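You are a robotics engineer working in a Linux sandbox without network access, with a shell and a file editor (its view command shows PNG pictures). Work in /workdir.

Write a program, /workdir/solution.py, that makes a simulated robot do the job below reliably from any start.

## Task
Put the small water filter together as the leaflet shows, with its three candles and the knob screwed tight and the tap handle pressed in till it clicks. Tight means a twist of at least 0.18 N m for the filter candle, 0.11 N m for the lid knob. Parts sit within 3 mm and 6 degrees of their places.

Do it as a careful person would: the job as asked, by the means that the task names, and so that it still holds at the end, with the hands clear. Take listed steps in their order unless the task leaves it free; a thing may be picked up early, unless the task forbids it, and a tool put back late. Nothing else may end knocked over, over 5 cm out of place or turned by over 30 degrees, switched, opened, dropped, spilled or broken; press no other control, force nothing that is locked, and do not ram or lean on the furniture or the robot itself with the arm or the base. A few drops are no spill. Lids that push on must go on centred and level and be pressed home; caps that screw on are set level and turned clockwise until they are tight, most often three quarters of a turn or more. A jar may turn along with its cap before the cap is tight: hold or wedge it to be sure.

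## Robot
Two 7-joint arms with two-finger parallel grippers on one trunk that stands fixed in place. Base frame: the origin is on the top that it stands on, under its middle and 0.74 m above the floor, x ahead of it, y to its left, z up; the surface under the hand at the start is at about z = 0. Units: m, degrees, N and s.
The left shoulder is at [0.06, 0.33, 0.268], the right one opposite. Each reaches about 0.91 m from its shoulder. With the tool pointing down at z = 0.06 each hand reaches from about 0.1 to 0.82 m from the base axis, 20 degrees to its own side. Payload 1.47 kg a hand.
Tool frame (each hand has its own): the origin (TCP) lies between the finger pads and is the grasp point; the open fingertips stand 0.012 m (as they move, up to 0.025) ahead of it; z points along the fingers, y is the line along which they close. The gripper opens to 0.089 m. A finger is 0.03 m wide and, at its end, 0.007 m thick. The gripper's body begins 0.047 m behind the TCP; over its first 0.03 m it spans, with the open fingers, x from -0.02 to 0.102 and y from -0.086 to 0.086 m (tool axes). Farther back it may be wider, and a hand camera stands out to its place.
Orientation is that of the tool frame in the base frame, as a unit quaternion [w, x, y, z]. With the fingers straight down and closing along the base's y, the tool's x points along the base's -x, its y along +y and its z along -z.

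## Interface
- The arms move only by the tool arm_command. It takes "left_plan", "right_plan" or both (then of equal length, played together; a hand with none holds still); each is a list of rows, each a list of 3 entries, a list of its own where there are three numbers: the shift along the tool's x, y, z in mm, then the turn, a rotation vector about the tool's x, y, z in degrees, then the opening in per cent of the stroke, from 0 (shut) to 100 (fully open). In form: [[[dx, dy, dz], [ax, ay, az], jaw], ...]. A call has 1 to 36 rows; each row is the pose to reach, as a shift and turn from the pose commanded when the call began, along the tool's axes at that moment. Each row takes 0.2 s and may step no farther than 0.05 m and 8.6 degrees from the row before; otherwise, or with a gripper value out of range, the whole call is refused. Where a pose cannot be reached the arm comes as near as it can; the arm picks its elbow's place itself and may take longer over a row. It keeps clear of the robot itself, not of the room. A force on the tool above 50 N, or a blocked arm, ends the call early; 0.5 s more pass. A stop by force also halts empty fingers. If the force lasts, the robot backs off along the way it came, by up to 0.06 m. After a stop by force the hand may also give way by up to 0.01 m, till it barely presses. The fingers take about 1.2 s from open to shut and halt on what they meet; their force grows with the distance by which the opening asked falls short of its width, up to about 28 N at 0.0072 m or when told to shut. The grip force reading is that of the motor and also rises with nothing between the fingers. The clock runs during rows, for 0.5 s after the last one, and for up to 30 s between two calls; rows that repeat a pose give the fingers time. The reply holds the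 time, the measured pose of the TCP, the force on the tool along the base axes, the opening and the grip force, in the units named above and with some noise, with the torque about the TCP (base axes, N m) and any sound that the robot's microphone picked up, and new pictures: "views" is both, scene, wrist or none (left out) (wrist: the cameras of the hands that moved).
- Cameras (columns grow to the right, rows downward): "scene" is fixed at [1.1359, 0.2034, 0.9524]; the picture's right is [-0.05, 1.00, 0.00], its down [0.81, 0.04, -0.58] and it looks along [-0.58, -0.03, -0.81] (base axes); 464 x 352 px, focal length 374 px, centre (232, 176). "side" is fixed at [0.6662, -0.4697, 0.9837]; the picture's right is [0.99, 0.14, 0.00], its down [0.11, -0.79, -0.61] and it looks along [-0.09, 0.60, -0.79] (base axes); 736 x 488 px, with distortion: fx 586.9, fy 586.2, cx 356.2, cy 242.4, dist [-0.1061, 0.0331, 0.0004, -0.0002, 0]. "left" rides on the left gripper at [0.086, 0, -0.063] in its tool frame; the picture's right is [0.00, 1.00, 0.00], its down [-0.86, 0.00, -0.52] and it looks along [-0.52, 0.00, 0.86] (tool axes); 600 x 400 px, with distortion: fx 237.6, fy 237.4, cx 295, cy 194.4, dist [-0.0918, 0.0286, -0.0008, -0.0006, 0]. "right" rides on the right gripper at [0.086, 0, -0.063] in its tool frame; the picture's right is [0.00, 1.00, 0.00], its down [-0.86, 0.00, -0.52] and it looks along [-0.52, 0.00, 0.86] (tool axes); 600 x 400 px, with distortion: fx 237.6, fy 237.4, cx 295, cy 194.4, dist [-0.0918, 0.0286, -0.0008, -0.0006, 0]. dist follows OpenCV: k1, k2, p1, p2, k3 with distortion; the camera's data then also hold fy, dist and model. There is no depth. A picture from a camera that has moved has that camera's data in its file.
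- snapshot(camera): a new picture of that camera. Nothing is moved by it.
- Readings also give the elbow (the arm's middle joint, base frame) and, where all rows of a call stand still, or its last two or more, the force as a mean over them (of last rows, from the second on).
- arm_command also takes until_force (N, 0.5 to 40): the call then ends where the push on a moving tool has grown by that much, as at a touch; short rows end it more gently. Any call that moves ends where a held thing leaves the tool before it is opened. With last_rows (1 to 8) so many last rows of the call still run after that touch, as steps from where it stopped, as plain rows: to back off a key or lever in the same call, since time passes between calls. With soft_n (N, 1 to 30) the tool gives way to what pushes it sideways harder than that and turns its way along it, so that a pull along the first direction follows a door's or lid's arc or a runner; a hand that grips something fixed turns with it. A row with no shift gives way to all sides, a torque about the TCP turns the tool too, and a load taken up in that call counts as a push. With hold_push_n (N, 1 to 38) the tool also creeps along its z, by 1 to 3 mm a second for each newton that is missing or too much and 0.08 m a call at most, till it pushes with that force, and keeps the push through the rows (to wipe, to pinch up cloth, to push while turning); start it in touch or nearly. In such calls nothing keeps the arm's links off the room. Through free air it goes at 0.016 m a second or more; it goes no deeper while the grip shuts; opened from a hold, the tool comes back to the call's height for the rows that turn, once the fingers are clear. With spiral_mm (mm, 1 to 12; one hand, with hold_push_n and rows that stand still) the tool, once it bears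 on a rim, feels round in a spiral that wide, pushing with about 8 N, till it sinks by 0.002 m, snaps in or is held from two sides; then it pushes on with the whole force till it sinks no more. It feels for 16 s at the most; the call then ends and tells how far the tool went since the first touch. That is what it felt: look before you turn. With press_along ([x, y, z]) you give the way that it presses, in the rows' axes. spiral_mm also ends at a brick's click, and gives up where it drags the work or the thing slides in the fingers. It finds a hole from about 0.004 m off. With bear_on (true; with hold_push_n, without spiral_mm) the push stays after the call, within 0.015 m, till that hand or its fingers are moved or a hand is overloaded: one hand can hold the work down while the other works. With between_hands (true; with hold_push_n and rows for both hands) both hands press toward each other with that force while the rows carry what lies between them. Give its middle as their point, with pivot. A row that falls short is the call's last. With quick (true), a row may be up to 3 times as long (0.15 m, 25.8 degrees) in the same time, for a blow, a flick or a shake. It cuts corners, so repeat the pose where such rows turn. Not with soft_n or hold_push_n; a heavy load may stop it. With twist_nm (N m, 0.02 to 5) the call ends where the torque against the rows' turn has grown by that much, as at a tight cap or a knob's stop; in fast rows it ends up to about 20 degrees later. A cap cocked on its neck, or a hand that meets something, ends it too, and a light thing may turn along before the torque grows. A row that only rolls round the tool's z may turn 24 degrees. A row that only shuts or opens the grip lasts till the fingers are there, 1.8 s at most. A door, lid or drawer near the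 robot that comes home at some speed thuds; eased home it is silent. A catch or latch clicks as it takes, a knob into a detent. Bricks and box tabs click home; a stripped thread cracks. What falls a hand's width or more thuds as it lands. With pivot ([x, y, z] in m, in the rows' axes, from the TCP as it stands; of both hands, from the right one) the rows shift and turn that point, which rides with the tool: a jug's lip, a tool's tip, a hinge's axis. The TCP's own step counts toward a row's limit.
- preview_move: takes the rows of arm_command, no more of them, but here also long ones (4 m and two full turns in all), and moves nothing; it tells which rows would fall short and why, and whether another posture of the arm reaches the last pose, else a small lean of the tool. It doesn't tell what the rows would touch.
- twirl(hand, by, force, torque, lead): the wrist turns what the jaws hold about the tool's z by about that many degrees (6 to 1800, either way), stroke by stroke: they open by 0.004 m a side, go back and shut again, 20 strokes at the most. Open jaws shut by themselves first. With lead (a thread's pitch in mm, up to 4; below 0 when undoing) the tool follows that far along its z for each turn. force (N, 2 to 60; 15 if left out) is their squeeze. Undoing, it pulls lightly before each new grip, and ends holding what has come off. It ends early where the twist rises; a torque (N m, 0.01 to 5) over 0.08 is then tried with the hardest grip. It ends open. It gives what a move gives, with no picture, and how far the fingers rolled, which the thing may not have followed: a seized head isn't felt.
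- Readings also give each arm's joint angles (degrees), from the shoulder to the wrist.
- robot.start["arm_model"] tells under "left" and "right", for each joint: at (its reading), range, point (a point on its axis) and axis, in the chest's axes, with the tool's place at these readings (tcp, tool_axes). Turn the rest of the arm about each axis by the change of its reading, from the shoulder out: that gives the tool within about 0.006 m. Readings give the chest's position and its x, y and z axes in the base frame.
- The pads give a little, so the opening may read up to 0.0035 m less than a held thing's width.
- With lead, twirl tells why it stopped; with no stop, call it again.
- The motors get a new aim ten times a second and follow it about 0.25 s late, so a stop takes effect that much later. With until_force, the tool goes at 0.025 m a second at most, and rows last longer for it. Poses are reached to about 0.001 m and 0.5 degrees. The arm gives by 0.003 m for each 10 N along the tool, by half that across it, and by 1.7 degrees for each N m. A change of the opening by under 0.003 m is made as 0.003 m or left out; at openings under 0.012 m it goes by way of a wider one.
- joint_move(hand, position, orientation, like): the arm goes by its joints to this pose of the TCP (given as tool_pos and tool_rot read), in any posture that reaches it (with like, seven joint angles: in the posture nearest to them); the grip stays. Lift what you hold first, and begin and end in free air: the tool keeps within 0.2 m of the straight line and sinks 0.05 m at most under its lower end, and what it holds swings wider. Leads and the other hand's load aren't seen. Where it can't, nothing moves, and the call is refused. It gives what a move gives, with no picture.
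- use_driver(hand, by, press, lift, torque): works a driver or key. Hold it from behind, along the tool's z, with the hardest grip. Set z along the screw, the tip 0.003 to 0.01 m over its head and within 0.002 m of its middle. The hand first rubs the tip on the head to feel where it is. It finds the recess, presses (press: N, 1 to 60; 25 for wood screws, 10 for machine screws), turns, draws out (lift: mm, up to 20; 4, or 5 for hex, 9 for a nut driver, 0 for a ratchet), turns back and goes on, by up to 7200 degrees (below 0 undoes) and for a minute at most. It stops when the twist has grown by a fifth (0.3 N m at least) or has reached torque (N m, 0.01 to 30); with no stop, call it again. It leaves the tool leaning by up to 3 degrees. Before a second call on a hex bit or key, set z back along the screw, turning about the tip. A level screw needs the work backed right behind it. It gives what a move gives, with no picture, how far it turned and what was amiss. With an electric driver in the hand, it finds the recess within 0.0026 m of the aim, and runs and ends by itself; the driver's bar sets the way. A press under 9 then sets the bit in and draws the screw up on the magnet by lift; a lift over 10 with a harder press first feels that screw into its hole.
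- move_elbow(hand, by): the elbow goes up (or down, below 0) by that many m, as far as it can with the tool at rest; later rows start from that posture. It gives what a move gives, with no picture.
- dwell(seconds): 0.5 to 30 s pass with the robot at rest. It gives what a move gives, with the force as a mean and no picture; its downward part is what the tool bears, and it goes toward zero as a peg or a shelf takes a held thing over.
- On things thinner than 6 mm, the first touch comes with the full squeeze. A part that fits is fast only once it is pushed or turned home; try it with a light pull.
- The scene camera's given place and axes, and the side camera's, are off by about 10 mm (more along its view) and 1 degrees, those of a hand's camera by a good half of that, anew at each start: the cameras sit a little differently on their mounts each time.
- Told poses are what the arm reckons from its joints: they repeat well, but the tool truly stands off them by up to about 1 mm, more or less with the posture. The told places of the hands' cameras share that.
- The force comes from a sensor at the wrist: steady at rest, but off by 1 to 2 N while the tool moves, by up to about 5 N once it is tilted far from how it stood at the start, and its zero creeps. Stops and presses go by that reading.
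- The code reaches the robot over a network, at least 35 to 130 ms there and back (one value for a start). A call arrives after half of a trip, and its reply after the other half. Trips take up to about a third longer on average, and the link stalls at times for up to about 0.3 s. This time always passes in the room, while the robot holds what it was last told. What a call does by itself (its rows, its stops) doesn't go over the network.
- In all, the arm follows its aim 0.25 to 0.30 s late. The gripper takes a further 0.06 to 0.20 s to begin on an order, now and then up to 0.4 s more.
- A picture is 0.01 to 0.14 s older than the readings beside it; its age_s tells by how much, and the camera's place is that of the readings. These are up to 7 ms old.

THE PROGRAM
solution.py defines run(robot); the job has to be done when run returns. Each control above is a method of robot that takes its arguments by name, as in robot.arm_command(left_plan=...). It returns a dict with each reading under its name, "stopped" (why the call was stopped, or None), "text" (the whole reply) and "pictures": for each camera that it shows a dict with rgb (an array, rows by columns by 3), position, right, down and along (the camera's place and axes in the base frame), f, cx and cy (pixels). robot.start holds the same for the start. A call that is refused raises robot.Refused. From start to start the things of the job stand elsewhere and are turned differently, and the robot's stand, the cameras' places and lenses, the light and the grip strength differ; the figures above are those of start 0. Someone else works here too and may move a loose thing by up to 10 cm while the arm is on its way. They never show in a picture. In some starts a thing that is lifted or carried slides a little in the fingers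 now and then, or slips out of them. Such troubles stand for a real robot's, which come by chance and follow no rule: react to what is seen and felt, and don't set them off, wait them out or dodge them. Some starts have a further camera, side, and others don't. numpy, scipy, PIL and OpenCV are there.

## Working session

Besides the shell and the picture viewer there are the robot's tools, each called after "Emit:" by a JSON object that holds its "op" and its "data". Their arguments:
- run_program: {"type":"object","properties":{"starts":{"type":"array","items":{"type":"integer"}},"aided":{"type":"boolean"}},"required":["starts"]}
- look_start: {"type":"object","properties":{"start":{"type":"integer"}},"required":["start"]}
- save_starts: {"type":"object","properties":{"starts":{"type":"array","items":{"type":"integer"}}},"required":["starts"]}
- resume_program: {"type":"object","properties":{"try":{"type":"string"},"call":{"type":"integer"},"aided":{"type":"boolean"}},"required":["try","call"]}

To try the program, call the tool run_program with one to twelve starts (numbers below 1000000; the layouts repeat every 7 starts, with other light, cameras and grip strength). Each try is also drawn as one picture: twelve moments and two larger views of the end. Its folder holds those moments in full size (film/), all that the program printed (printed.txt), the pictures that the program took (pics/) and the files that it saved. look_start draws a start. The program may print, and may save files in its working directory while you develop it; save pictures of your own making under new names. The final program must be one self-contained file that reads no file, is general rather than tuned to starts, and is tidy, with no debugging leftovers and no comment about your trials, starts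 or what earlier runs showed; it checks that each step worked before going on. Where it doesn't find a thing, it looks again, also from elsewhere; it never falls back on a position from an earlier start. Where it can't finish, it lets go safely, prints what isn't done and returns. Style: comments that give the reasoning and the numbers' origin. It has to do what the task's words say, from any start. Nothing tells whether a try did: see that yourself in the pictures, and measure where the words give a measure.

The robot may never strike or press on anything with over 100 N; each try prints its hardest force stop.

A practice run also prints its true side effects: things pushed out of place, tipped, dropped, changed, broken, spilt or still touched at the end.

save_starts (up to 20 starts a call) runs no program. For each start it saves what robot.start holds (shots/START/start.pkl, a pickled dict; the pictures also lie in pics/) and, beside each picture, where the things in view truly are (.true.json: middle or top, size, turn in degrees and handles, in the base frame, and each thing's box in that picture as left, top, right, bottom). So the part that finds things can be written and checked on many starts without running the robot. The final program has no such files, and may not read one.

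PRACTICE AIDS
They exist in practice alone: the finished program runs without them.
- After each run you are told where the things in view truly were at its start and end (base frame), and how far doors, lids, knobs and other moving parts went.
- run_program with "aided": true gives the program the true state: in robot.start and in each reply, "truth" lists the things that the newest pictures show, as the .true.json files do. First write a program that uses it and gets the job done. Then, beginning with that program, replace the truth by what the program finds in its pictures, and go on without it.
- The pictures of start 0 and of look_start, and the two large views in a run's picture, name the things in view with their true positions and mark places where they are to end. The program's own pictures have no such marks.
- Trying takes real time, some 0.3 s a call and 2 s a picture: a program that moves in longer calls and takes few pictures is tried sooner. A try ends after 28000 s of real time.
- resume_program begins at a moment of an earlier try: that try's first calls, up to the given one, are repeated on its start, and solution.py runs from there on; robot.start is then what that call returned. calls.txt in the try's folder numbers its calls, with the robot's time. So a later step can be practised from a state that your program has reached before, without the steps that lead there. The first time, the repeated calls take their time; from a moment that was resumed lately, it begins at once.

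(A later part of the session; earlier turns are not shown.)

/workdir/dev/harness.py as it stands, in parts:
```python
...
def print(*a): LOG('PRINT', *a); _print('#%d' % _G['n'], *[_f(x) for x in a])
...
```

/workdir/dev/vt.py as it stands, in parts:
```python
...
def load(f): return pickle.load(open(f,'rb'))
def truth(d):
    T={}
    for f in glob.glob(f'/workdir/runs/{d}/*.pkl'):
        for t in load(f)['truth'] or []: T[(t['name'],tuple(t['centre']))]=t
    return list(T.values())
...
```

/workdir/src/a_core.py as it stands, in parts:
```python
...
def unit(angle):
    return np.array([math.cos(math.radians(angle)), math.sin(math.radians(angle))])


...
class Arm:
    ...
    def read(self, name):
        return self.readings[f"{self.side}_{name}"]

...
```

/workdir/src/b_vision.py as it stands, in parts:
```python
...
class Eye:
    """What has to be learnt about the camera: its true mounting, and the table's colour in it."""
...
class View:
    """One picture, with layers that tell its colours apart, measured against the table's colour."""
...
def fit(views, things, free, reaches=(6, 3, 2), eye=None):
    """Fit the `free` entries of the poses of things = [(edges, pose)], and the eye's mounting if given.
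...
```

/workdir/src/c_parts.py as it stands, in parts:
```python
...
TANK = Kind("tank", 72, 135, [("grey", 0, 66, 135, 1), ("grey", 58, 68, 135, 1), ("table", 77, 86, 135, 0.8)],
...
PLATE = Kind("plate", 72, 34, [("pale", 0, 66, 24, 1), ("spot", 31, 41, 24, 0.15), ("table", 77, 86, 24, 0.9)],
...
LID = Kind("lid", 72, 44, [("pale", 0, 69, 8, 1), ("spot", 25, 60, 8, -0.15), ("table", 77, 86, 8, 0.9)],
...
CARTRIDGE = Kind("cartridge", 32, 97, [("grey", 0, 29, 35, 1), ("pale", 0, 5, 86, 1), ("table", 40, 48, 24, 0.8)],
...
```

```bash
cd /workdir; cut -c1-200 runs/026_start2/log.txt | head -90
```

```text
#0 t0 ===== 0 the first look round
#52 t91 ===== 1 the tap handle
#62 t106 check tank 1 [-0.19  0.28  0.  ] [319.7   0.    0. ]
#67 t112 check tap 1 [ 0.36 -0.56  0.  ] [319.7   0.    0. ]
#72 t119 pick handle 1 [-0.47  0.65] [493.2 141.2   0.  144.9   0.    0. ]
#80 t128    TRUTH held handle off [-1.2 -0.2  0. ] tool [-0.86 -0.82 -0.  ] tilt 0 yaw -35
#86 t136    TRUTH over handle off [-1.1  2.6 -0. ] tool [-2.5 -1.2 -0. ] tilt 0 yaw -130
#87 t138 touch stopped in row 1 (left hand): UF [ 0.4 -0.  14.7]
#88 t139 pushed [ 0.6 -1.5  9.9] [ 2.2 -2.7  1.1] [-0.09 -0.06  0.01]
#91 t142 touch stopped in row 1 (left hand): UF [ 0.1  2.1 14.7]
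#92 t143 pushed [ 1.3  1.4 13. ] [ 2.2 -1.8  2.2] [-0.05 -0.09  0.  ]
#95 t146 touch stopped in row 1 (left hand): UF [-1.   1.3 14.7]
#96 t148 pushed [ 0.1  0.6 12.1] [ 2.6 -0.9  3. ] [-0.01 -0.07  0.  ]
#99 t150 touch stopped in row 1 (left hand): UF [-2.5  0.9 15. ]
#100 t152 pushed [-1.6  0.3 14. ] [ 1.1 -0.6  3.2] [ 0.02 -0.07  0.01]
#103 t156 touch stopped in row 1 (left hand): UF [-0.63 -0.82  0.3 ]
#105 t158 ===== 2 the tap handle's click
#119 t180 press [486.5 -16.9 107.2] [0.2 0.  5.7] [0.3431, 0.1043, 0.16] [ 0.  -0.3  0.1] 
#120 t180 press [487.1 -16.9 107. ] [-0.7 -2.  11.9] [0.3433, 0.1041, 0.1608] [ 1.  -1.3  1.8] 
#121 t182 press [487.2 -17.2 106.5] [-0.3 -1.7 15. ] [0.3435, 0.1038, 0.1614] [ 1.2 -1.7  2.7] 
#122 t182 heard snap
#122 t182 press [487.5 -18.4 104.6] [-1.  -3.9 20.5] [0.3442, 0.1031, 0.1622] [ 1.7 -1.9  4.3] snap
#128 t190 ===== 3 the cartridge
#138 t205 check tank 0.92 [-0.9  1.7  0. ] [319.6   0.    0. ]
#143 t212 pick cartridge 1 [0.12 0.  ] [672.7 512.6   0.    2.2   0.    0. ]
#150 t220    TRUTH held cartridge off [-2.8  0.5  0.5] tool [-2.4 -1.4 -0.5] tilt 0 yaw 157
#158 t230    TRUTH over cartridge off [-1.2  1.8  1.3] tool [-2.  -0.6 -1.3] tilt 0 yaw 97
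#159 t232 touch stopped in row 1 (left hand): UF [-0.56 -0.61 -0.5 ]
#161 t234 ===== 4 the candle plate
#171 t246 check tank 0.9 [-0.17  0.02  0.  ] [319.7   0.    0. ]
#176 t252 pick plate 1 [-0.22 -0.8 ] [620.2 286.7   0.  104.6   0.    0. ]
#184 t260    TRUTH held plate off [-1.1  1.5  0. ] tool [-1.5 -1.2  0. ] tilt 0 yaw 135
#191 t270    TRUTH over plate off [0.8 1.7 0.1] tool [-1.8 -0.4 -0.1] tilt 0 yaw 50
#192 t272 touch stopped in row 1 (left hand): UF [-0.71 -0.91 -0.5 ]
#203 t286 check plate 0.92 [ 1.6  2.1 -1.6] [19.8  0.  -0.3]
#203 t286 ===== 5 seal 1
#206 t289 check plate 0.97 [-0.38  0.29  0.  ] [19.3  0.  -0.3]
#206 t289 check stud 1 [0.21 0.01 0.  ] [0. 0. 0.]
#211 t296 pick seal 1 [-0.79  0.01] [602.  -12.7   0.   61.4   0.    0. ]
#219 t304    TRUTH held seal off [1.2 1.  0. ] tool [ 0.3 -1.5  0. ] tilt 0 yaw -25
#226 t312    TRUTH over seal off [0.7 1.7 0.8] tool [ 1.2 -1.4 -0.8] tilt 0 yaw 34
#227 t314 seal [-0.2 -0.2 -2.4]
#235 t323 seal pushed [-0.6 -0.2 17.6]
#236 t324 ===== 6 seal 2
#241 t330 check plate 1 [0.49 0.16 0.  ] [19.9  0.  -0.3]
#241 t330 check stud 1 [-0.16  0.1   0.  ] [0. 0. 0.]
#246 t338 pick seal 1 [-0.65 -0.18] [612.1  94.5   0.   62.9   0.    0. ]
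#254 t346    TRUTH held seal off [ 0.1  2.  -0. ] tool [-0.6 -1.9 -0. ] tilt 0 yaw 124
#255 t347 PRINT seal 2: stopped in row 3 (left hand): the held thing left the tool
#256 t347    TRUTH trouble seal off [  1.3   1.5 -64.7] tool [ 0.7 -2.1 64.7] tilt 0 yaw 124
#282 t390 check plate 1 [-0.09 -0.39  0.  ] [20.   0.  -0.3]
#282 t390 check stud 1 [-0.13  0.04  0.  ] [0. 0. 0.]
#287 t398 pick seal 1 [-0.4  -0.07] [612.7  95.9   0.   63.5   0.    0. ]
#295 t406    TRUTH held seal off [ 0.3  1.2 -0. ] tool [-0.1 -1.3 -0. ] tilt 0 yaw 124
#301 t415    TRUTH over seal off [ 0.74  0.93 -0.  ] tool [0.6 1.  0. ] tilt 1 yaw -105
#302 t417 seal [ 0.1 -1.  -2.8]
#310 t426 seal pushed [ 1.4 -1.2  0.9]
#311 t427 ===== 7 seal 3
#316 t435 check plate 0.91 [ 0.51 -0.87  0.  ] [19.8  0.  -0.3]
#316 t435 check stud 1 [-0.25 -0.35  0.  ] [0. 0. 0.]
#321 t442 pick seal 1 [0.03 0.03] [668.4  44.9   0.  -10.2   0.    0. ]
#328 t450 PRINT seal 3: stopped in row 1 (left hand): the held thing left the tool
#356 t498 check plate 0.97 [0.16 0.37 0.  ] [19.7  0.  -0.3]
#356 t498 check stud 1 [-0.32 -0.48  0.  ] [0. 0. 0.]
#361 t505 pick seal 1 [-0.32 -0.14] [669.8  46.3   0.  -21.5   0.    0. ]
#369 t513    TRUTH held seal off [0.2 1.8 0. ] tool [-0.4 -1.8  0. ] tilt 0 yaw 44
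#377 t523    TRUTH over seal off [0.6 0.8 1.1] tool [-0.9 -0.5 -1.1] tilt 0 yaw -37
#378 t524 seal [ 0.2 -0.5 -2.4]
#386 t533 seal pushed [ 0.76 -0.29  0.91]
#387 t534 ===== 8 candle 1
#392 t540 check plate 0 [-0.33 -0.02  0.  ] [20.1  0.  -0.3]
#392 t540 PRINT candle 1: the plate is not seen where it should be
#419 t584 check plate 0 [-0.13 -0.23  0.  ] [20.2  0.  -0.3]
#419 t584 PRINT candle 1: the plate is not seen where it should be
#446 t627 check plate 0.88 [-0.16  0.04  0.  ] [20.2  0.  -0.3]
#446 t627 check stud 1 [0.74 0.12 0.  ] [0. 0. 0.]
#451 t633 pick candle 1 [ 1.1 -1.4] [467.5 204.9   0.  -13.6   0.    0. ]
#457 t640    TRUTH held candle off [-1.4  0.9 -0. ] tool [-1.5 -0.7  0. ] tilt 1 yaw -74
#464 t650    TRUTH over candle off [-1.1  0.9  0.9] tool [-1.1 -0.8 -0.9] tilt 1 yaw -68
#465 t651 touch stopped in row 1 (left hand): UF [-0.7 -0.  10.3]
#466 t652 pushed [ 0.7 -0.1  9.4] [-2.7  1.1  6.3] [ 0.17  0.16 -0.03]
#469 t655 touch stopped in row 1 (left hand): UF [0.3 0.6 8.1]
#470 t656 pushed [0.3 0.6 7.2] [-1.  -0.3  3.9] [ 0.05  0.01 -0.03]
#473 t659 touch stopped in row 1 (left hand): UF [-0.2  1.4  6.3]
#474 t660 pushed [0.2 1.3 4.7] [-1.8  0.4  4.9] [0.15 0.04 0.  ]
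#477 t663 touch stopped in row 1 (left hand): UF [-1.9 -0.   4.7]
#478 t664 pushed [-1.6 -0.3  4.7] [-1.2  0.   5.3] [ 0.09  0.03 -0.02]
#481 t667 touch stopped in row 1 (left hand): UF [-0.7 -1.1  4.6]
#482 t668 pushed [-0.5 -1.2  4.6] [-2.   0.6  4.8] [ 0.16  0.05 -0.02]
#485 t670 touch stopped in row 1 (left hand): UF [ 0.4 -1.4  4.4]
```

```bash
cd /workdir; sed -n '/^#9[6-9] /p;/^#10[0-9] /p;/^#110 /p' runs/026_start1/moves.txt | cut -c1-170; cat > dev/v5.py <<'E'
exec(open('/workdir/dev/vt.py').read()); exec(open('/workdir/src/c_parts.py').read())
cal=load('/workdir/dev/cal25.pkl')
def Rq(q): return Rotation.from_quat([q[1],q[2],q[3],q[0]]).as_matrix()
for f in sorted(glob.glob('/workdir/runs/026_start1/*.pkl'))[10:40:4]:
    d=load(f); st=d['state']; R=Rq(st['left_tool_rot']); p=np.array(st['left_tool_pos'])
    print(f[-14:],R.T@(d['pic']['position']-p)*1000,R.T@d['pic']['along'],st['chest position'],st['chest axes'][2])
# per view: camera pose from the true places, against the calibrated one
for s in (1,2,3,5):
    d=f'025_start{s}'; T=truth(d); eye=Eye(); eye.table,eye.mount=cal[s]; m0=eye.mount.copy(); th=[]
    for t in T:
        for K,n in((SEAL,'seal'),(KNOB,'knob'),(LID,'filter lid'),(PLATE,'plate'),(TANK,'tank'),(CARTRIDGE,'cartridge')):
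            if t['name'].endswith(n): th.append((K.outline[:1],[*(np.array(t['centre'][:2])-(unit(t['yaw']-90)*.029 if K is TANK else 0)),0,0,0,0]))
    vs=[View(load(f'/workdir/runs/{d}/{k}.pkl')['pic'],eye) for k in 's0 s1 s2 s3 s4 s5 s6 s7 s9 c0 d1 c2 d3 c4 d5'.split()]
    P,sh=fit(vs,th,(X,Y,Z),(4,2.5,2))
    print(s,'xyz error of each thing'); print(np.c_[np.array([t[1][:2] for t in th]),(P[:,:3]-np.array([t[1][:3] for t in th]))*1000,sh])
E
python3 dev/v5.py
```

```text
#96 t146.4 arm_command l  [506.7  13.  200.5] o46.8 g0.0 F[0.3, 0.2, -0.3] M[-0.04, 0.04, 0.01] j7 11.2  
#97 t147.8 arm_command l  [507.2  12.4 313.8] o46.8 g0.0 F[0.4, 0.2, 0.0] M[-0.04, 0.07, 0.01] j7 10.9  
#98 t150.9 joint_move l  [335.9  91.3 315.4] o46.8 g0.0 F[0.4, 0.4, -0.1] M[-0.06, 0.07, 0.0] j7 -103.6  
#99 t152.4 arm_command l  [335.7  92.2 170.8] o0.0 g23.0 F[0.6, 0.4, 0.3] M[-0.07, 0.08, 0.0] j7 -103.2  
#100 t153.9 arm_command l {'until_force': 4} [336.1  92.  159.8] o0.0 g22.6 F[0.3, 0.1, 0.8] M[-0.03, 0.1, 0.01] j7 -104.1 stopped in row 1 (left hand): UF 
#101 t154.9 arm_command l  [336.1  92.  159.7] o0.0 g22.1 F[-1.2, 2.5, 11.4] M[0.01, 0.17, 0.01] j7 -104.1  
#102 t155.9 arm_command l  [336.   92.  159.7] o0.0 g21.9 F[-1.0, 2.9, 17.0] M[0.04, 0.16, 0.0] j7 -104.0  
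#103 t158.8 joint_move r  [596.9 -30.2 299.8] o88.8 g0.1 F[0.3, 0.3, -0.1] M[-0.04, 0.03, -0.01] j7 54.0  
#104 t161.2 arm_command r  [507.   13.5 182.1] o0.0 g22.1 F[0.4, 0.2, 0.2] M[-0.03, 0.04, -0.01] j7 63.2  
#105 t162.2 arm_command r  [506.5  12.5 117.3] o0.0 g22.6 F[0.2, 0.4, 0.2] M[-0.06, 0.03, -0.01] j7 63.3  
#106 t163.2 dwell l  [336.   92.  159.7] o0.0 g21.8 F[-0.9, 2.9, 17.0] M[0.04, 0.18, 0.02] j7 -104.0  
#107 t164.0 arm_command r  [506.2  12.2 115.8] o0.0 g22.2 F[0.3, 0.2, -0.1] M[-0.04, 0.04, -0.01] j7 63.3  
#108 t164.8 arm_command r  [506.7  13.6 116.8] o0.0 g22.2 F[0.1, 0.3, 0.0] M[-0.04, 0.02, -0.01] j7 63.4  
#109 t166.1 arm_command r {'until_force': 4} [506.4  11.9 107.7] o0.0 g21.8 F[0.2, 0.1, 1.2] M[-0.05, 0.07, 0.0] j7 63.3 stopped in row 1 (right hand): UF 
#110 t167.1 arm_command r  [506.9  12.3 107.5] o0.0 g21.9 F[-0.8, -1.1, 6.3] M[-0.08, 0.1, -0.01] j7 63.4  
t1/0027_00.pkl [ 84.91   1.2  -61.87] [-0.52 -0.    0.86] [0.0, -0.0001, 0.2679] [0.0, 0.0, 1.0]
t1/0047_00.pkl [ 85.92  -1.71 -61.88] [-0.52  0.    0.85] [0.0, -0.0001, 0.2679] [0.0, 0.0, 1.0]
t1/0067_01.pkl [ 88.07  -0.37 -61.88] [-0.52 -0.    0.86] [0.0, -0.0001, 0.2679] [0.0, 0.0, 1.0]
t1/0126_03.pkl [ 86.8   -1.63 -61.88] [-0.52 -0.    0.85] [0.0, -0.0001, 0.2679] [0.0, 0.0, 1.0]
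151_03over.pkl [ 87.83  -0.1  -62.18] [-0.52 -0.    0.86] [0.0, -0.0001, 0.2679] [0.0, 0.0, 1.0]
177_04held.pkl [ 88.     0.28 -62.3 ] [-0.52 -0.    0.86] [0.0, -0.0001, 0.2679] [0.0, 0.0, 1.0]
t1/0199_05.pkl [ 87.12   1.54 -62.08] [-0.51 -0.    0.86] [0.0, -0.0001, 0.2679] [0.0, 0.0, 1.0]
t1/0234_06.pkl [ 84.21  -0.   -61.91] [-0.52 -0.    0.86] [0.0, -0.0001, 0.2679] [0.0, 0.0, 1.0]
1 xyz error of each thing
[[ 0.4   0.06  2.1   0.04 -0.72  0.96]
 [ 0.63  0.47  2.09 -0.68 -0.9   0.81]
 [ 0.62  0.29  2.03  0.09 -0.87  0.99]
 [ 0.65 -0.    2.11 -0.7  -0.38  1.  ]
 [ 0.58  0.13  1.61 -0.96  0.02  1.  ]
 [ 0.6   0.07  1.88 -0.83  0.11  1.  ]
 [ 0.73  0.16  2.59 -0.76 -1.12  1.  ]
 [ 0.56  0.2   2.08 -0.46  0.48  0.75]]
2 xyz error of each thing
[[ 0.4   0.06  0.54  1.42 -2.03  0.97]
 [ 0.67  0.51  1.79  0.9  -1.69  0.89]
 [ 0.62  0.29  1.16  1.44 -1.5   0.99]
 [ 0.67  0.04  1.43  0.12 -0.02  0.99]
 [ 0.6  -0.01  0.43  0.49  0.17  1.  ]
 [ 0.61  0.1   0.5  -0.29 -0.11  0.99]
 [ 0.75  0.16  1.67  0.43 -1.39  0.98]
 [ 0.56  0.2   1.28  0.47 -0.59  0.74]]
3 xyz error of each thing
[[ 0.43  0.09 -1.24  0.39 -0.73  0.94]
 [ 0.64  0.51 -0.87 -0.22 -0.93  0.8 ]
 [ 0.6   0.31 -1.43 -0.18 -0.89  0.97]
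 [ 0.64  0.03 -0.98 -0.04 -0.05  1.  ]
 [ 0.62  0.15 -0.96 -0.21  0.09  1.  ]
 [ 0.65  0.11 -1.53 -0.29 -0.03  0.99]
 [ 0.74  0.19 -0.86  0.04 -1.22  0.98]
 [ 0.51  0.25 -1.02 -0.11 -1.5   0.7 ]]
5 xyz error of each thing
[[ 0.41  0.06  2.29 -0.58 -1.18  0.94]
 [ 0.64  0.5   1.89 -0.5  -1.49  0.84]
 [ 0.62  0.29  1.56  0.25 -1.11  0.99]
 [ 0.61  0.01  2.27 -0.67 -0.02  1.  ]
 [ 0.6   0.11  1.71 -0.66 -0.08  1.  ]
 [ 0.65 -0.03  2.08 -0.73 -0.17  0.98]
 [ 0.74  0.14  2.46 -0.59 -1.3   0.98]
 [ 0.56  0.2   1.78 -0.46  0.04  0.72]]
```

```bash
cd /workdir; ls; wc -l src/*.py dev/harness.py; cat src/a_core.py
```

```text
dev
pics
runs
shots
solution.py
src
start0
tmp
  210 src/a_core.py
  271 src/b_vision.py
  104 src/c_parts.py
  278 src/d_bench.py
  284 src/e_job.py
   61 dev/harness.py
 1208 total
import math

import cv2
import numpy as np
from scipy import ndimage
from scipy.optimize import least_squares
from scipy.spatial.transform import Rotation

MM = 1e-3
UP = np.array([0.0, 0.0, 1.0])


class Trouble(Exception):
    """A step did not go as it should. The job looks again and repeats the step."""


# ---------------------------------------------------------------------------------------------
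# Geometry. Lengths are in metres and angles in degrees, in the base frame.
# ---------------------------------------------------------------------------------------------

def unit(angle):
    return np.array([math.cos(math.radians(angle)), math.sin(math.radians(angle))])


def bearing(vector):
    return math.degrees(math.atan2(vector[1], vector[0]))


def wrap(angle, period=360.0):
    return (angle + period / 2) % period - period / 2


def point(xy, z):
    return np.array([xy[0], xy[1], z], float)


def norm(vector):
    return float(np.linalg.norm(vector))


def turn(axis, angle):
    return Rotation.from_rotvec(np.radians(angle) * np.asarray(axis, float)).as_matrix()


def tool_axes(yaw, lean=0.0):
    """Fingers down and the camera's side toward yaw; lean tips the fingers toward that side."""
    c, s = unit(yaw)
    return np.array([[c, s, 0], [s, -c, 0], [0, 0, -1.0]]) @ turn([0, 1, 0], lean)


def fingertip(opening):
    """How far the fingertips stand ahead of the TCP: they swing on links 55 mm long."""
    return math.sqrt(0.055 ** 2 - (opening / 2 - 0.0089) ** 2) - 0.030


# ---------------------------------------------------------------------------------------------
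# The arms
# ---------------------------------------------------------------------------------------------

STROKE = 0.0888         # the gripper's full opening
SHOULDER_Z = 0.268
UPPER_ARM = (0.293, 0.0525)     # along the link and across it, from robot.start["arm_model"]
FOREARM = (0.3425, 0.0775)
HAND = (0.246, 0.076)           # from the wrist to the TCP, along the tool and across it
ROLL_LIMIT = 168.0      # the last joint ends at 175 degrees; driven past it, the elbow swings out


class Arm:
    """One arm. Its elbow is kept up, in the upright plane through shoulder and hand."""

    def __init__(self, robot, side, readings):
        self.robot, self.side, self.readings = robot, side, readings
        self.sign = 1 if side == "right" else -1
        self.shoulder = np.array(robot.start["arm_model"][side]["point"][0][:2])
        self.jaw = self.opening
        self.goal = (self.pos, self.rot)

    def read(self, name):
        return self.readings[f"{self.side}_{name}"]

    def read_sound(self):
        return self.readings["heard"]

    @property
    def pos(self):
        return np.array(self.read("tool_pos"), float)

    @property
    def rot(self):
        w, x, y, z = self.read("tool_rot")
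        return Rotation.from_quat([x, y, z, w]).as_matrix()

    @property
    def yaw(self):
        return wrap(bearing(self.rot[:, 1]) + 90)

    @property
    def opening(self):
        return self.read("opening")

    @property
    def force(self):
        return np.array(self.read("force"), float)

    @property
    def moment(self):
        return np.array(self.read("moment"), float)

    @property
    def roll_left(self):
        """How far the wrist can still roll clockwise."""
        return ROLL_LIMIT - self.sign * self.read("joint angles")[6]

    def outward(self, xy):
        return bearing(np.asarray(xy)[:2] - self.shoulder)

    def posture(self, pos, rot):
        """The elbow-up joint angles for a pose, and how much reach is to spare there."""
        wrist = pos - HAND[0] * rot[:, 2]
        out = norm(wrist[:2] - self.shoulder) - HAND[1]
        rise = wrist[2] - SHOULDER_Z
        a, b, span = norm(UPPER_ARM), norm(FOREARM), math.hypot(out, rise)
        d = min(span, a + b - 1e-4)
        bend_a, bend_b = bearing(UPPER_ARM), bearing(FOREARM)
        lift = bearing((rise, out)) - math.degrees(math.acos((a * a + d * d - b * b) / (2 * a * d))) - bend_a
        elbow = math.degrees(math.acos((a * a + b * b - d * d) / (2 * a * b))) - bend_a - bend_b
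        swing = self.outward(wrist)
        pitch = math.degrees(math.asin(np.clip(rot[:2, 2] @ unit(swing), -1, 1)))
        roll = wrap(swing - bearing(rot[:, 1]) - 90)
        return [self.sign * swing, lift, 0, 180 - elbow, 0, elbow - lift - pitch, self.sign * roll], a + b - span

    def reaches(self, pos, rot):
        angles, spare = self.posture(pos, rot)
        return spare > 0.012 and abs(angles[6]) < ROLL_LIMIT and angles[3] < 172

    def call(self, name, **args):
        reply = getattr(self.robot, name)(**args)
        self.readings.update(reply, heard=reply.get("heard") or "")
        return reply

    def play(self, rows, **options):
        """Send (shift in m, turn in degrees) rows in the tool's axes; return why they stopped."""
        plan = [[(np.asarray(shift) / MM).tolist(), np.asarray(rotation, float).tolist(),
                 min(100.0, 100 * self.jaw / STROKE)] for shift, rotation in rows]
        stopped = self.call("arm_command", **{self.side + "_plan": plan}, views="none", **options)["stopped"]
        if stopped and "as was asked" not in stopped and "amount asked" not in stopped and "it sank" not in stopped:
            raise Trouble(stopped)
        return stopped

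    def move(self, pos, rot=None, jaw=None, step=0.035, **options):
        """A straight line from the measured pose, so that earlier tracking errors don't add up."""
        self.goal = (np.array(pos, float), self.goal[1] if rot is None else rot)
        self.jaw = self.jaw if jaw is None else jaw
        shift = self.rot.T @ (self.goal[0] - self.pos)
        rotation = Rotation.from_matrix(self.rot.T @ self.goal[1]).as_rotvec(degrees=True)
        count = min(36, max(1, math.ceil(max(norm(shift) / step, norm(rotation) / 7))))
        return self.play([(shift * k / count, rotation * k / count) for k in range(1, count + 1)], **options)

    def to_height(self, z, **options):
        return self.move(point(self.goal[0], z), **options)

    def settle(self):
        """Joint friction leaves the tool up to a millimetre off: measure at rest and correct."""
        self.call("dwell", seconds=0.5)
        for _ in range(2):
            tilt = Rotation.from_matrix(self.rot.T @ self.goal[1]).as_rotvec(degrees=True)
            if norm(self.goal[0] - self.pos) < 0.4 * MM and norm(tilt[:2]) < 0.3:
                break
            self.move(self.goal[0])

    def travel(self, pos, rot):
        """By the joints. Between two elbow-up postures the hand stays level and arches upward."""
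        x, y, z, w = Rotation.from_matrix(rot).as_quat()
        self.goal = (np.array(pos, float), rot)
        stopped = self.call("joint_move", hand=self.side, position=self.goal[0].tolist(),
                            orientation=[float(v) for v in (w, x, y, z)],
                            like=[float(v) for v in self.posture(self.goal[0], rot)[0]])["stopped"]
        if stopped:
            raise Trouble(stopped)

    def grip(self, width):
        self.jaw = width
        self.play([(np.zeros(3), np.zeros(3))])

    def press(self, force):
        """Creep straight down until the tool bears with that force."""
        self.play([(np.zeros(3), np.zeros(3))] * 3, hold_push_n=force, press_along=(-self.rot[2]).tolist())

    def ease(self):
        """Take the load off. Under a press the arm gives by about 0.5 mm a newton."""
        self.play([(self.rot[2] * 0.5 * MM * max(0.0, self.force[2] - 1), np.zeros(3))])

    def bear(self, force):
        """Change the downward push to that force by position, so that the arm stays stiff.

        A pressing arm also shoves outward; drawing in by 0.15 mm a newton and giving way to what
        is left over keeps the push upright."""
        more = force - self.force[2]
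        aside = 0.2 * self.force[:2] - 0.12 * more * unit(self.outward(self.pos))
        self.play([(self.rot.T @ point(aside, -0.5 * more) * MM, np.zeros(3))] * 2)

    def roll(self, angle, step, about=None, **options):
        """Turn clockwise, seen from above, about the upright line through the TCP or another point."""
        count, down = math.ceil(abs(angle) / step), -self.rot[2]
        arm = np.zeros(3) if about is None else self.rot.T @ (self.pos - about)
        if about is None:
            down = np.array([0.0, 0.0, 1.0])    # only a pure roll may take long steps
        angles = angle * np.arange(1, count + 1) / count
        self.goal = (self.goal[0], turn(UP, -angle) @ self.goal[1])
        return self.play([(turn(down, a) @ arm - arm, a * down) for a in angles], **options)
```

```bash
cd /workdir; cat src/b_vision.py
```

```text
# ---------------------------------------------------------------------------------------------
# Pictures of the left hand camera
# ---------------------------------------------------------------------------------------------

CAMERA_AT = (0.086, 0.063)      # ahead of the TCP along the tool's x, and above it
FINGER_ROW = 225                # below this picture row the fingers may be in view


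class Eye:
    """What has to be learnt about the camera: its true mounting, and the table's colour in it."""

    def __init__(self):
        self.mount = np.zeros(6)    # shift along the camera's own axes, and turn about them in radians
        self.table = np.ones(3)

    def learn_table(self, pictures):
        """The table is the one large surface that is greener than it is red."""
        pixels = np.concatenate([cv2.blur(p["rgb"], (5, 5))[:FINGER_ROW:4, ::4].reshape(-1, 3) for p in pictures])
        pixels = pixels[pixels[:, 1] > 40].astype(float)
        redness = np.log((pixels[:, 0] + 3) / (pixels[:, 1] + 3))
        split = np.percentile(redness, [15, 85]).mean()
        self.table = np.median(pixels[redness < split], axis=0)


def ramp(value, low, high):
    return np.clip((value - low) / (high - low), 0, 1)


class View:
    """One picture, with layers that tell its colours apart, measured against the table's colour."""

    def __init__(self, picture, eye):
        self.picture, self.eye = picture, eye
        self.told = Rotation.from_matrix(np.stack([picture[k] for k in ("right", "down", "along")], 1)).as_matrix()
        rgb = cv2.GaussianBlur(picture["rgb"].astype(np.float32), (0, 0), 0.8)
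        r, g, b = np.moveaxis((rgb + 3) / (eye.table + 3).astype(np.float32), -1, 0)
        red, blue, light = np.log(r / g), np.log(b / g), np.log(g)
        # Against the table, grey things have a log red of 0.2 and black ones a log light of -1.5;
        # seals have a red of 1.2; hard blue plastic has a blue of 0.55, the clear chamber one of 0.08.
        black = ramp(light, -0.9, -1.2) * ramp(red, 0.7, 0.5) * ramp(blue, 0.35, 0.25)
        tint = ramp(blue - red, 0.05, 0.11) * ramp(blue, 0.35, 0.25)
        grey = ramp(red, 0.06, 0.12) * ramp(red, 0.7, 0.5) * ramp(blue, 0.35, 0.25)
        self.layers = {
            "table": ramp(red, 0.12, 0.06) * ramp(blue - red, 0.11, 0.05) * (1 - black),
            "grey": np.maximum(grey, black), "pale": grey * (1 - black), "black": black, "tint": tint,
            "red": ramp(red, 0.5, 0.8), "blue": ramp(blue, 0.25, 0.4),
            "spot": grey * ramp(light - cv2.blur(light, (25, 25)), 0.1, 0.25),
            # Edges are traced in layers that mix linearly, so that blur doesn't move them.
            # "warm" and "cold" vanish on the table whatever the shadows on it.
            "warm": (r - g) * 4, "cold": (b - r) * 3, "light": g, "dark": -g}

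    @property
    def pos(self):
        return self.picture["position"] + self.told @ self.eye.mount[:3]

    @property
    def rot(self):
        return self.told @ Rotation.from_rotvec(self.eye.mount[3:]).as_matrix()

    def project(self, points):
        p = self.picture
        q = (points - self.pos) @ self.rot
        depth = np.maximum(q[..., 2], 1e-3)
        x, y = np.clip(q[..., 0] / depth, -2, 2), np.clip(q[..., 1] / depth, -2, 2)
        k1, k2, p1, p2, k3 = p.get("dist", np.zeros(5))
        s = x * x + y * y
        gain = 1 + s * (k1 + s * (k2 + s * k3))
        return np.stack([p["cx"] + p["f"] * (x * gain + 2 * p1 * x * y + p2 * (s + 2 * x * x)),
                         p["cy"] + p.get("fy", p["f"]) * (y * gain + p1 * (s + 2 * y * y) + 2 * p2 * x * y)], -1)

    def shows(self, pixels):
        u, v = pixels[..., 0], pixels[..., 1]
        return (u > 2) & (u < self.picture["rgb"].shape[1] - 3) & (v > 2) & (v < FINGER_ROW)

    def sample(self, layer, pixels):
        return ndimage.map_coordinates(self.layers[layer], [pixels[..., 1], pixels[..., 0]], order=1, mode="nearest")


# ---------------------------------------------------------------------------------------------
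# Finding things roughly: all pictures are laid on level planes, where a thing's colours
# coincide only at its true place and height.
# ---------------------------------------------------------------------------------------------

CELL = 3 * MM
GRID = np.stack(np.meshgrid(np.arange(0.0, 0.95, CELL), np.arange(-0.45, 0.72, CELL), indexing="ij"), -1)


class Survey:
    def __init__(self, views):
        self.views, self.planes = views, {}

    def plane(self, layer, z):
        """The layer's weighted sum over all views on the plane at height z, and the weights."""
        if z not in self.planes:
            self.planes[z] = []
            for view in self.views:
                points = np.dstack([GRID, np.full(GRID.shape[:2], z)])
                pixels = view.project(points).astype(np.float32)
                rays = points - view.pos
                steep = -rays[..., 2] / np.linalg.norm(rays, axis=-1)
                # Slanting looks count for little: in them tall things hide their neighbours.
                self.planes[z].append((pixels, (view.shows(pixels) * ramp(steep, 0.45, 1) ** 2).astype(np.float32)))
        total = sum(weight * cv2.remap(view.layers[layer], pixels, None, cv2.INTER_LINEAR)
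                    for view, (pixels, weight) in zip(self.views, self.planes[z]))
        return total, sum(weight for _, weight in self.planes[z])

    def share(self, layer, inner, outer, z):
        """For every cell: how much of the ring around it, at height z, is of that colour."""
        steps = np.arange(-math.ceil(outer / CELL), math.ceil(outer / CELL) + 1) * CELL
        radius = np.hypot(*np.meshgrid(steps, steps))
        ring = ((radius >= inner) & (radius <= outer)).astype(np.float32)
        total, weight = (cv2.filter2D(m, -1, ring / ring.sum(), borderType=cv2.BORDER_CONSTANT)
                         for m in self.plane(layer, z))
        return total / (weight + 0.02)

    def score(self, marks, foot=0.0):
        """marks: (colour, inner radius, outer radius, height, share), lengths in mm.

        The share is what to expect of that colour; one below 0 is what rules the place out."""
        return np.prod([np.clip(self.share(layer, inner * MM, outer * MM, foot + z * MM) / share + (share < 0), 0, 1)
                        for layer, inner, outer, z, share in marks], axis=0)


def cells_within(xy, radius):
    return np.linalg.norm(GRID - xy, axis=-1) < radius


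def peak(score):
    """The best cell's score, and the middle of the cells around it that are nearly as good."""
    best = np.unravel_index(np.argmax(score), score.shape)
    weight = np.clip(score - 0.85 * score[best], 0, None) * cells_within(GRID[best], 0.012) + 1e-12
    return float(score[best]), (GRID * weight[..., None]).sum((0, 1)) / weight.sum()


# ---------------------------------------------------------------------------------------------
# Measuring things finely: known edges are traced in the pictures and the pose is fitted to them.
# A pose is x, y, z (of the thing's foot), its yaw, and its tilts about x and y.
# ---------------------------------------------------------------------------------------------

X, Y, Z, YAW, TILT_X, TILT_Y = range(6)


class Edge:
    """Points of an edge with level outward normals. The layer is higher inside than outside.

    Where the wall below the edge faces the camera, the outline is that wall's foot, `wall` lower."""

    def __init__(self, points, normals, layer, wall=0.0):
        self.points, self.normals, self.layer, self.wall = np.array(points), np.array(normals), layer, wall


def circle(radius, z, layer, wall=0.0, centre=(0, 0), hole=False, arc=(0, 360)):
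    """Lengths in mm. A hole's layer is higher outside its edge."""
    angles = np.radians(np.linspace(*arc, max(12, round(radius * (arc[1] - arc[0]) / 360 * 0.8)), endpoint=False))
    normals = np.stack([np.cos(angles), np.sin(angles), 0 * angles], 1)
    return Edge((point(centre, z) + radius * normals) * MM, -normals if hole else normals, layer,
                wall and wall * MM)


def polygon(corners, z, layer, wall=0.0, along=(0.25, 0.42, 0.58, 0.75)):
    corners = np.array(corners, float)
    sides = list(zip(corners, np.roll(corners, -1, axis=0)))
    return Edge([point(a + (b - a) * t, z) * MM for a, b in sides for t in along],
                [point(unit(bearing(b - a) - 90), 0) for a, b in sides for _ in along], layer, wall and wall * MM)


def pose_axes(pose):
    return turn([1, 0, 0], pose[TILT_X]) @ turn([0, 1, 0], pose[TILT_Y]) @ turn(UP, pose[YAW])


def place(view, edge, pose):
    """The points of an edge that this view can see: in the thing's frame, in the room, and their normals."""
    axes = pose_axes(pose)
    points, normals = edge.points.copy(), edge.normals @ axes.T
    facing = ((view.pos - pose[:3] - points @ axes.T) * normals).sum(1) > 0
    if edge.wall is None:
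        points, normals = points[~facing], normals[~facing]
    else:
        points[facing, 2] -= edge.wall
    return points, pose[:3] + points @ axes.T, normals


def contrast(views, outline, pose, shifts=np.zeros((1, 3))):
    """For each shift of the pose: how much the layers fall off across the outline."""
    total = np.zeros(len(shifts))
    for view in views:
        for edge in outline:
            _, world, normals = place(view, edge, pose)
            inner, outer = (view.project(world + shifts[:, None] + side * normals) for side in (-2.5 * MM, 2.5 * MM))
            drop = np.clip(view.sample(edge.layer, inner) - view.sample(edge.layer, outer), -0.4, 0.4)
            total += (drop * view.shows(inner) * view.shows(outer)).sum(1) / len(edge.points)
    return total


def trace(view, edge, pose, reach):
    """Where the edge truly runs in the picture, looking up to `reach` to either side of it.

    Returns the model's points, the pixels found for them, the metres along the normal that a
    step in the picture stands for, and how many points were in view."""
    points, world, normals = place(view, edge, pose)
    tangents = np.cross(pose_axes(pose)[:, 2], normals)
    step, span = 0.2 * MM, 5
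    offsets = np.arange(-round(reach / step) - span, round(reach / step) + span + 1) * step
    strip = (world[:, None, None] + offsets[:, None, None] * normals[:, None, None]
             + np.array([-1, 0, 1])[:, None] * MM * tangents[:, None, None])
    pixels = view.project(strip)
    seen = view.shows(pixels).all((1, 2))
    profile = view.sample(edge.layer, pixels).mean(2)
    drop = profile[:, :-2 * span] - profile[:, 2 * span:]
    offsets = offsets[span:-span]
    best = np.argmax(drop * np.exp(-0.4 * (offsets / reach) ** 2), axis=1)
    rows = np.arange(len(best))
    found = seen & (best > 0) & (best < len(offsets) - 1) & (drop[rows, best] > 0.06)
    # The middle of the slope's top part is steadier than its highest sample.
    top = np.clip(drop - 0.6 * drop[rows, best][:, None], 0, None) * (abs(offsets - offsets[best][:, None]) < 1.5 * MM)
    offset = (top * offsets).sum(1) / (top.sum(1) + 1e-9)
    at = view.project(world + offset[:, None] * normals)
    run = view.project(world + offset[:, None] * normals + MM * tangents) - at
    across = np.stack([run[:, 1], -run[:, 0]], 1)
    gauge = ((view.project(world + (offset[:, None] + MM) * normals) - at) * across).sum(1)
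    return points[found], at[found], across[found] * (MM / gauge[found])[:, None], int(seen.sum())


def fit(views, things, free, reaches=(6, 3, 2), eye=None):
    """Fit the `free` entries of the poses of things = [(edges, pose)], and the eye's mounting if given.

    Returns the poses and, for each, the least share of any edge's points that lie on the model."""
    poses = np.array([pose for _, pose in things], float)
    edges = [(k, edge) for k, (outline, _) in enumerate(things) for edge in outline]
    free, scale = list(free), np.array([MM, MM, MM, 1, 1, 1])
    for reach in reaches:
        traces = [(n, k, view, *trace(view, edge, poses[k], reach * MM))
                  for n, (k, edge) in enumerate(edges) for view in views]
        first, mount = poses.copy(), eye and eye.mount.copy()

        def misses(x):
            # Blur and bevels make an edge seem a little wider or narrower all round: x[n] allows for it.
            shifts = x[len(edges):len(edges) + len(things) * len(free)].reshape(len(things), -1)
            poses[:, free] = first[:, free] + shifts * scale[free]
            if eye:
                eye.mount = mount + x[-6:] * np.repeat([MM, 0.005], 3)
            frames = [pose_axes(pose).T for pose in poses]
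            return [((view.project(poses[k, :3] + points @ frames[k]) - at) * gauge).sum(1) / MM + x[n]
                    for n, k, view, points, at, gauge, _ in traces]

        count = len(edges) + len(things) * len(free) + (6 if eye else 0)
        pull = np.where(np.arange(count) < len(edges), 0.5, 0.01)
        x = least_squares(lambda x: np.concatenate(misses(x) + [pull * x]), np.zeros(count),
                          loss="cauchy", f_scale=reach / 8, max_nfev=30).x
        result = misses(x)
    hits, seen = np.zeros(len(edges)), np.zeros(len(edges))
    for (n, *_, in_view), miss in zip(traces, result):
        hits[n] += (abs(miss) < 0.7).sum() * (abs(x[n]) < 1.5)
        seen[n] += in_view
    shares = hits / np.maximum(seen, 6)
    return poses, [min(s for (k, _), s in zip(edges, shares) if k == thing) for thing in range(len(things))]


def measure(views, outline, pose, free=(X, Y), slack=0.0, period=None):
    """Fit one thing that may be `slack` off the given pose, and turned anyhow if a period is given."""
    pose = np.array(pose, float)
    steps = np.arange(-slack, slack + MM, 2 * MM)
    shifts = np.array([(x, y, 0) for x in steps for y in steps])
    yaws = np.arange(0, period, 4) if period else [pose[YAW]]
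    table = np.array([contrast(views, outline, [*pose[:3], yaw, *pose[4:]], shifts) for yaw in yaws])
    row, column = np.unravel_index(np.argmax(table), table.shape)
    pose[:3], pose[YAW] = pose[:3] + shifts[column], yaws[row]
    poses, shares = fit(views, [(outline, pose)], free, (4, 2.5, 2))
    return poses[0], shares[0]
```

```bash
cd /workdir; cat src/c_parts.py
```

```text
# ---------------------------------------------------------------------------------------------
# The parts. Their sizes, in mm, were measured in calibrated pictures.
# ---------------------------------------------------------------------------------------------

TAP_OUT = 117.5     # from the tank's axis to the tap's bore
STUD_OUT = 36       # from the plate's middle to each of its three studs
STUDS = [STUD_OUT * unit(angle) for angle in (0, 120, 240)]
HEXAGON = [14 * unit(angle) for angle in range(-30, 330, 60)]


class Kind:
    """radius, height: its bulk. marks: see Survey.score. outline: its edges. period: the turn after
    which it looks the same, if its yaw matters.

    grip: the fingertips' height above its foot, its width there, and how far to open for it.
    neck: above which height it is how slim."""

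    def __init__(self, name, radius, height, marks, outline, grip=(0, 0, 0), period=None, neck=None):
        self.name, self.radius, self.height = name, radius * MM, height * MM
        self.marks, self.outline, self.period = marks, outline, period
        self.tip, self.width, self.opening = np.array(grip) * MM
        self.posts = np.array([(radius, neck[0]), (neck[1], height)] if neck else [(radius, height)]) * MM


TANK = Kind("tank", 72, 135, [("grey", 0, 66, 135, 1), ("grey", 58, 68, 135, 1), ("table", 77, 86, 135, 0.8)],
            [circle(72, 135, "warm"), circle(11.3, 62, "dark", None, (TAP_OUT, 0), arc=(-130, 140))], period=360)
CHAMBER = Kind("chamber", 67.5, 115, [("tint", 60, 66, 15, 0.75), ("tint", 60, 66, 100, 0.75), ("table", 72, 80, 100, 0.5)],
               [circle(67.5, 115, "cold", 115)], (95, 4.8, 24))
STRAINER = Kind("strainer", 70, 24, [("grey", 0, 66, 24, 1), ("pale", 0, 45, 8, 0.9), ("table", 76, 85, 24, 0.9)],
                [circle(70, 24, "warm", None)], (8, 14, 32))
GASKET = Kind("gasket", 67, 9, [("black", 61, 66, 8, 0.8), ("black", 0, 50, 8, -1)],
              [circle(67, 9, "dark", None), circle(59.5, 9, "dark", None, hole=True)], (3, 8.8, 22))
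PLATE = Kind("plate", 72, 34, [("pale", 0, 66, 24, 1), ("spot", 31, 41, 24, 0.15), ("table", 77, 86, 24, 0.9)],
             [circle(72, 30, "warm")] + [circle(6, 30, "light", None, stud) for stud in STUDS], (17.5, 14, 30), 120)
LID = Kind("lid", 72, 44, [("pale", 0, 69, 8, 1), ("spot", 25, 60, 8, -0.15), ("table", 77, 86, 8, 0.9)],
           [circle(72, 12, "warm", 3)], (21.5, 17.5, 36), neck=(17, 9))
CARTRIDGE = Kind("cartridge", 32, 97, [("grey", 0, 29, 35, 1), ("pale", 0, 5, 86, 1), ("table", 40, 48, 24, 0.8)],
                 [circle(32, 35, "warm", None)], (70, 14, 36), neck=(35, 7))
CANDLE = Kind("candle", 20, 86, [("blue", 0, 10, 86, 1), ("pale", 0, 12, 35, 0.5), ("table", 27, 34, 86, 0.5)],
              [circle(20, 72, "warm", None), polygon(HEXAGON, 86, "cold", None)], (48, 38.4, 54), 60, (72, 14))
SEAL = Kind("seal", 15, 8, [("red", 7, 13, 8, 1), ("table", 21, 27, 0, 0.8)], [circle(15, 8, "warm", 8)], (1.7, 28.5, 44))
KNOB = Kind("knob", 17, 22, [("black", 0, 13, 15, 1), ("table", 24, 30, 15, 0.7)], [circle(16.7, 22, "dark", 22)], (6.5, 33.5, 48))
HANDLE = Kind("handle", 19, 36, [("blue", 0, 6, 24, 1), ("table", 23, 29, 24, 0.8)],
              [polygon([(19, -5), (19, 5), (-19, 5), (-19, -5)], 36, "cold", 16, (0.08, 0.14, 0.2, 0.8, 0.86, 0.92))], (25, 38, 47), 180)

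TAP = [circle(11.3, 62, "dark", None, arc=(-130, 140))]
STUD = [circle(6, 0, "light", None)]
HANDLE_IN_TAP = polygon([(TAP_OUT + 5, -19), (TAP_OUT + 5, 19), (TAP_OUT - 5, 19), (TAP_OUT - 5, -19)], 82, "cold", 16,
                        (0.08, 0.14, 0.2, 0.8, 0.86, 0.92))


class Part:
    def __init__(self, kind, pose):
        self.kind, self.pose = kind, np.array(pose, float)

    @property
    def xy(self):
        return self.pose[:2].copy()

    @property
    def top(self):
        return self.pose[Z] + self.kind.height


def identify(survey, kind, others, foot=0.0, allowed=True):
    """The likeliest place for such a part, off the other parts, where its edges are found too."""
    score = survey.score(kind.marks, foot) * allowed
    for other in others:
        score[cells_within(other.xy, other.kind.radius + 0.7 * kind.radius)] = 0
    best, found = 0.58, None
    for _ in range(4):
        value, xy = peak(score)
        if value <= best:
            break
        score[cells_within(xy, max(0.02, kind.radius / 2))] = 0
        top = point(xy, foot + kind.height)
        views = sorted((view for view in survey.views if view.shows(view.project(top))),
                       key=lambda view: norm(view.pos[:2] - xy))[:3]
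        pose, share = measure(views, kind.outline, [*xy, foot, 0, 0, 0], (X, Y, YAW), 6 * MM, kind.period)
        if value * (0.6 + 0.4 * share) > best:
            best, found = value * (0.6 + 0.4 * share), Part(kind, pose if share > 0.6 else [*xy, *pose[2:]])
    return found


LEAFLET = (0.42, 0.193, 0.265)      # its width, and how far its top edge lies behind and above its foot


def find_leaflet(survey):
    """The middle of the leaflet's foot and the way it leans: paper on its slope, table all round its foot."""
    width, depth, height = LEAFLET
    table = survey.share("table", 0, 0.012, 0)
    marks = [(table, a * width, -0.02) for a in (-0.45, -0.25, 0, 0.25, 0.45)]
    marks += [(table, a * (width / 2 + 0.025), 0.0) for a in (-1, 1)]
    for z in (0.024, 0.086):
        paper = survey.share("pale", 0, 0.012, z)
        marks += [(paper, a * width, z * depth / height) for a in (-0.46, -0.25, 0, 0.25, 0.46)]
    best = (0, None, None)
    for lean in range(0, 360, 3):
        score = sum(ndimage.shift(layer, np.round(-(unit(lean - 90) * along + unit(lean) * back) / CELL), order=0)
                    for layer, along, back in marks) / len(marks)
        best = max(best, (*peak(score), lean), key=lambda entry: entry[0])
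    return best
```

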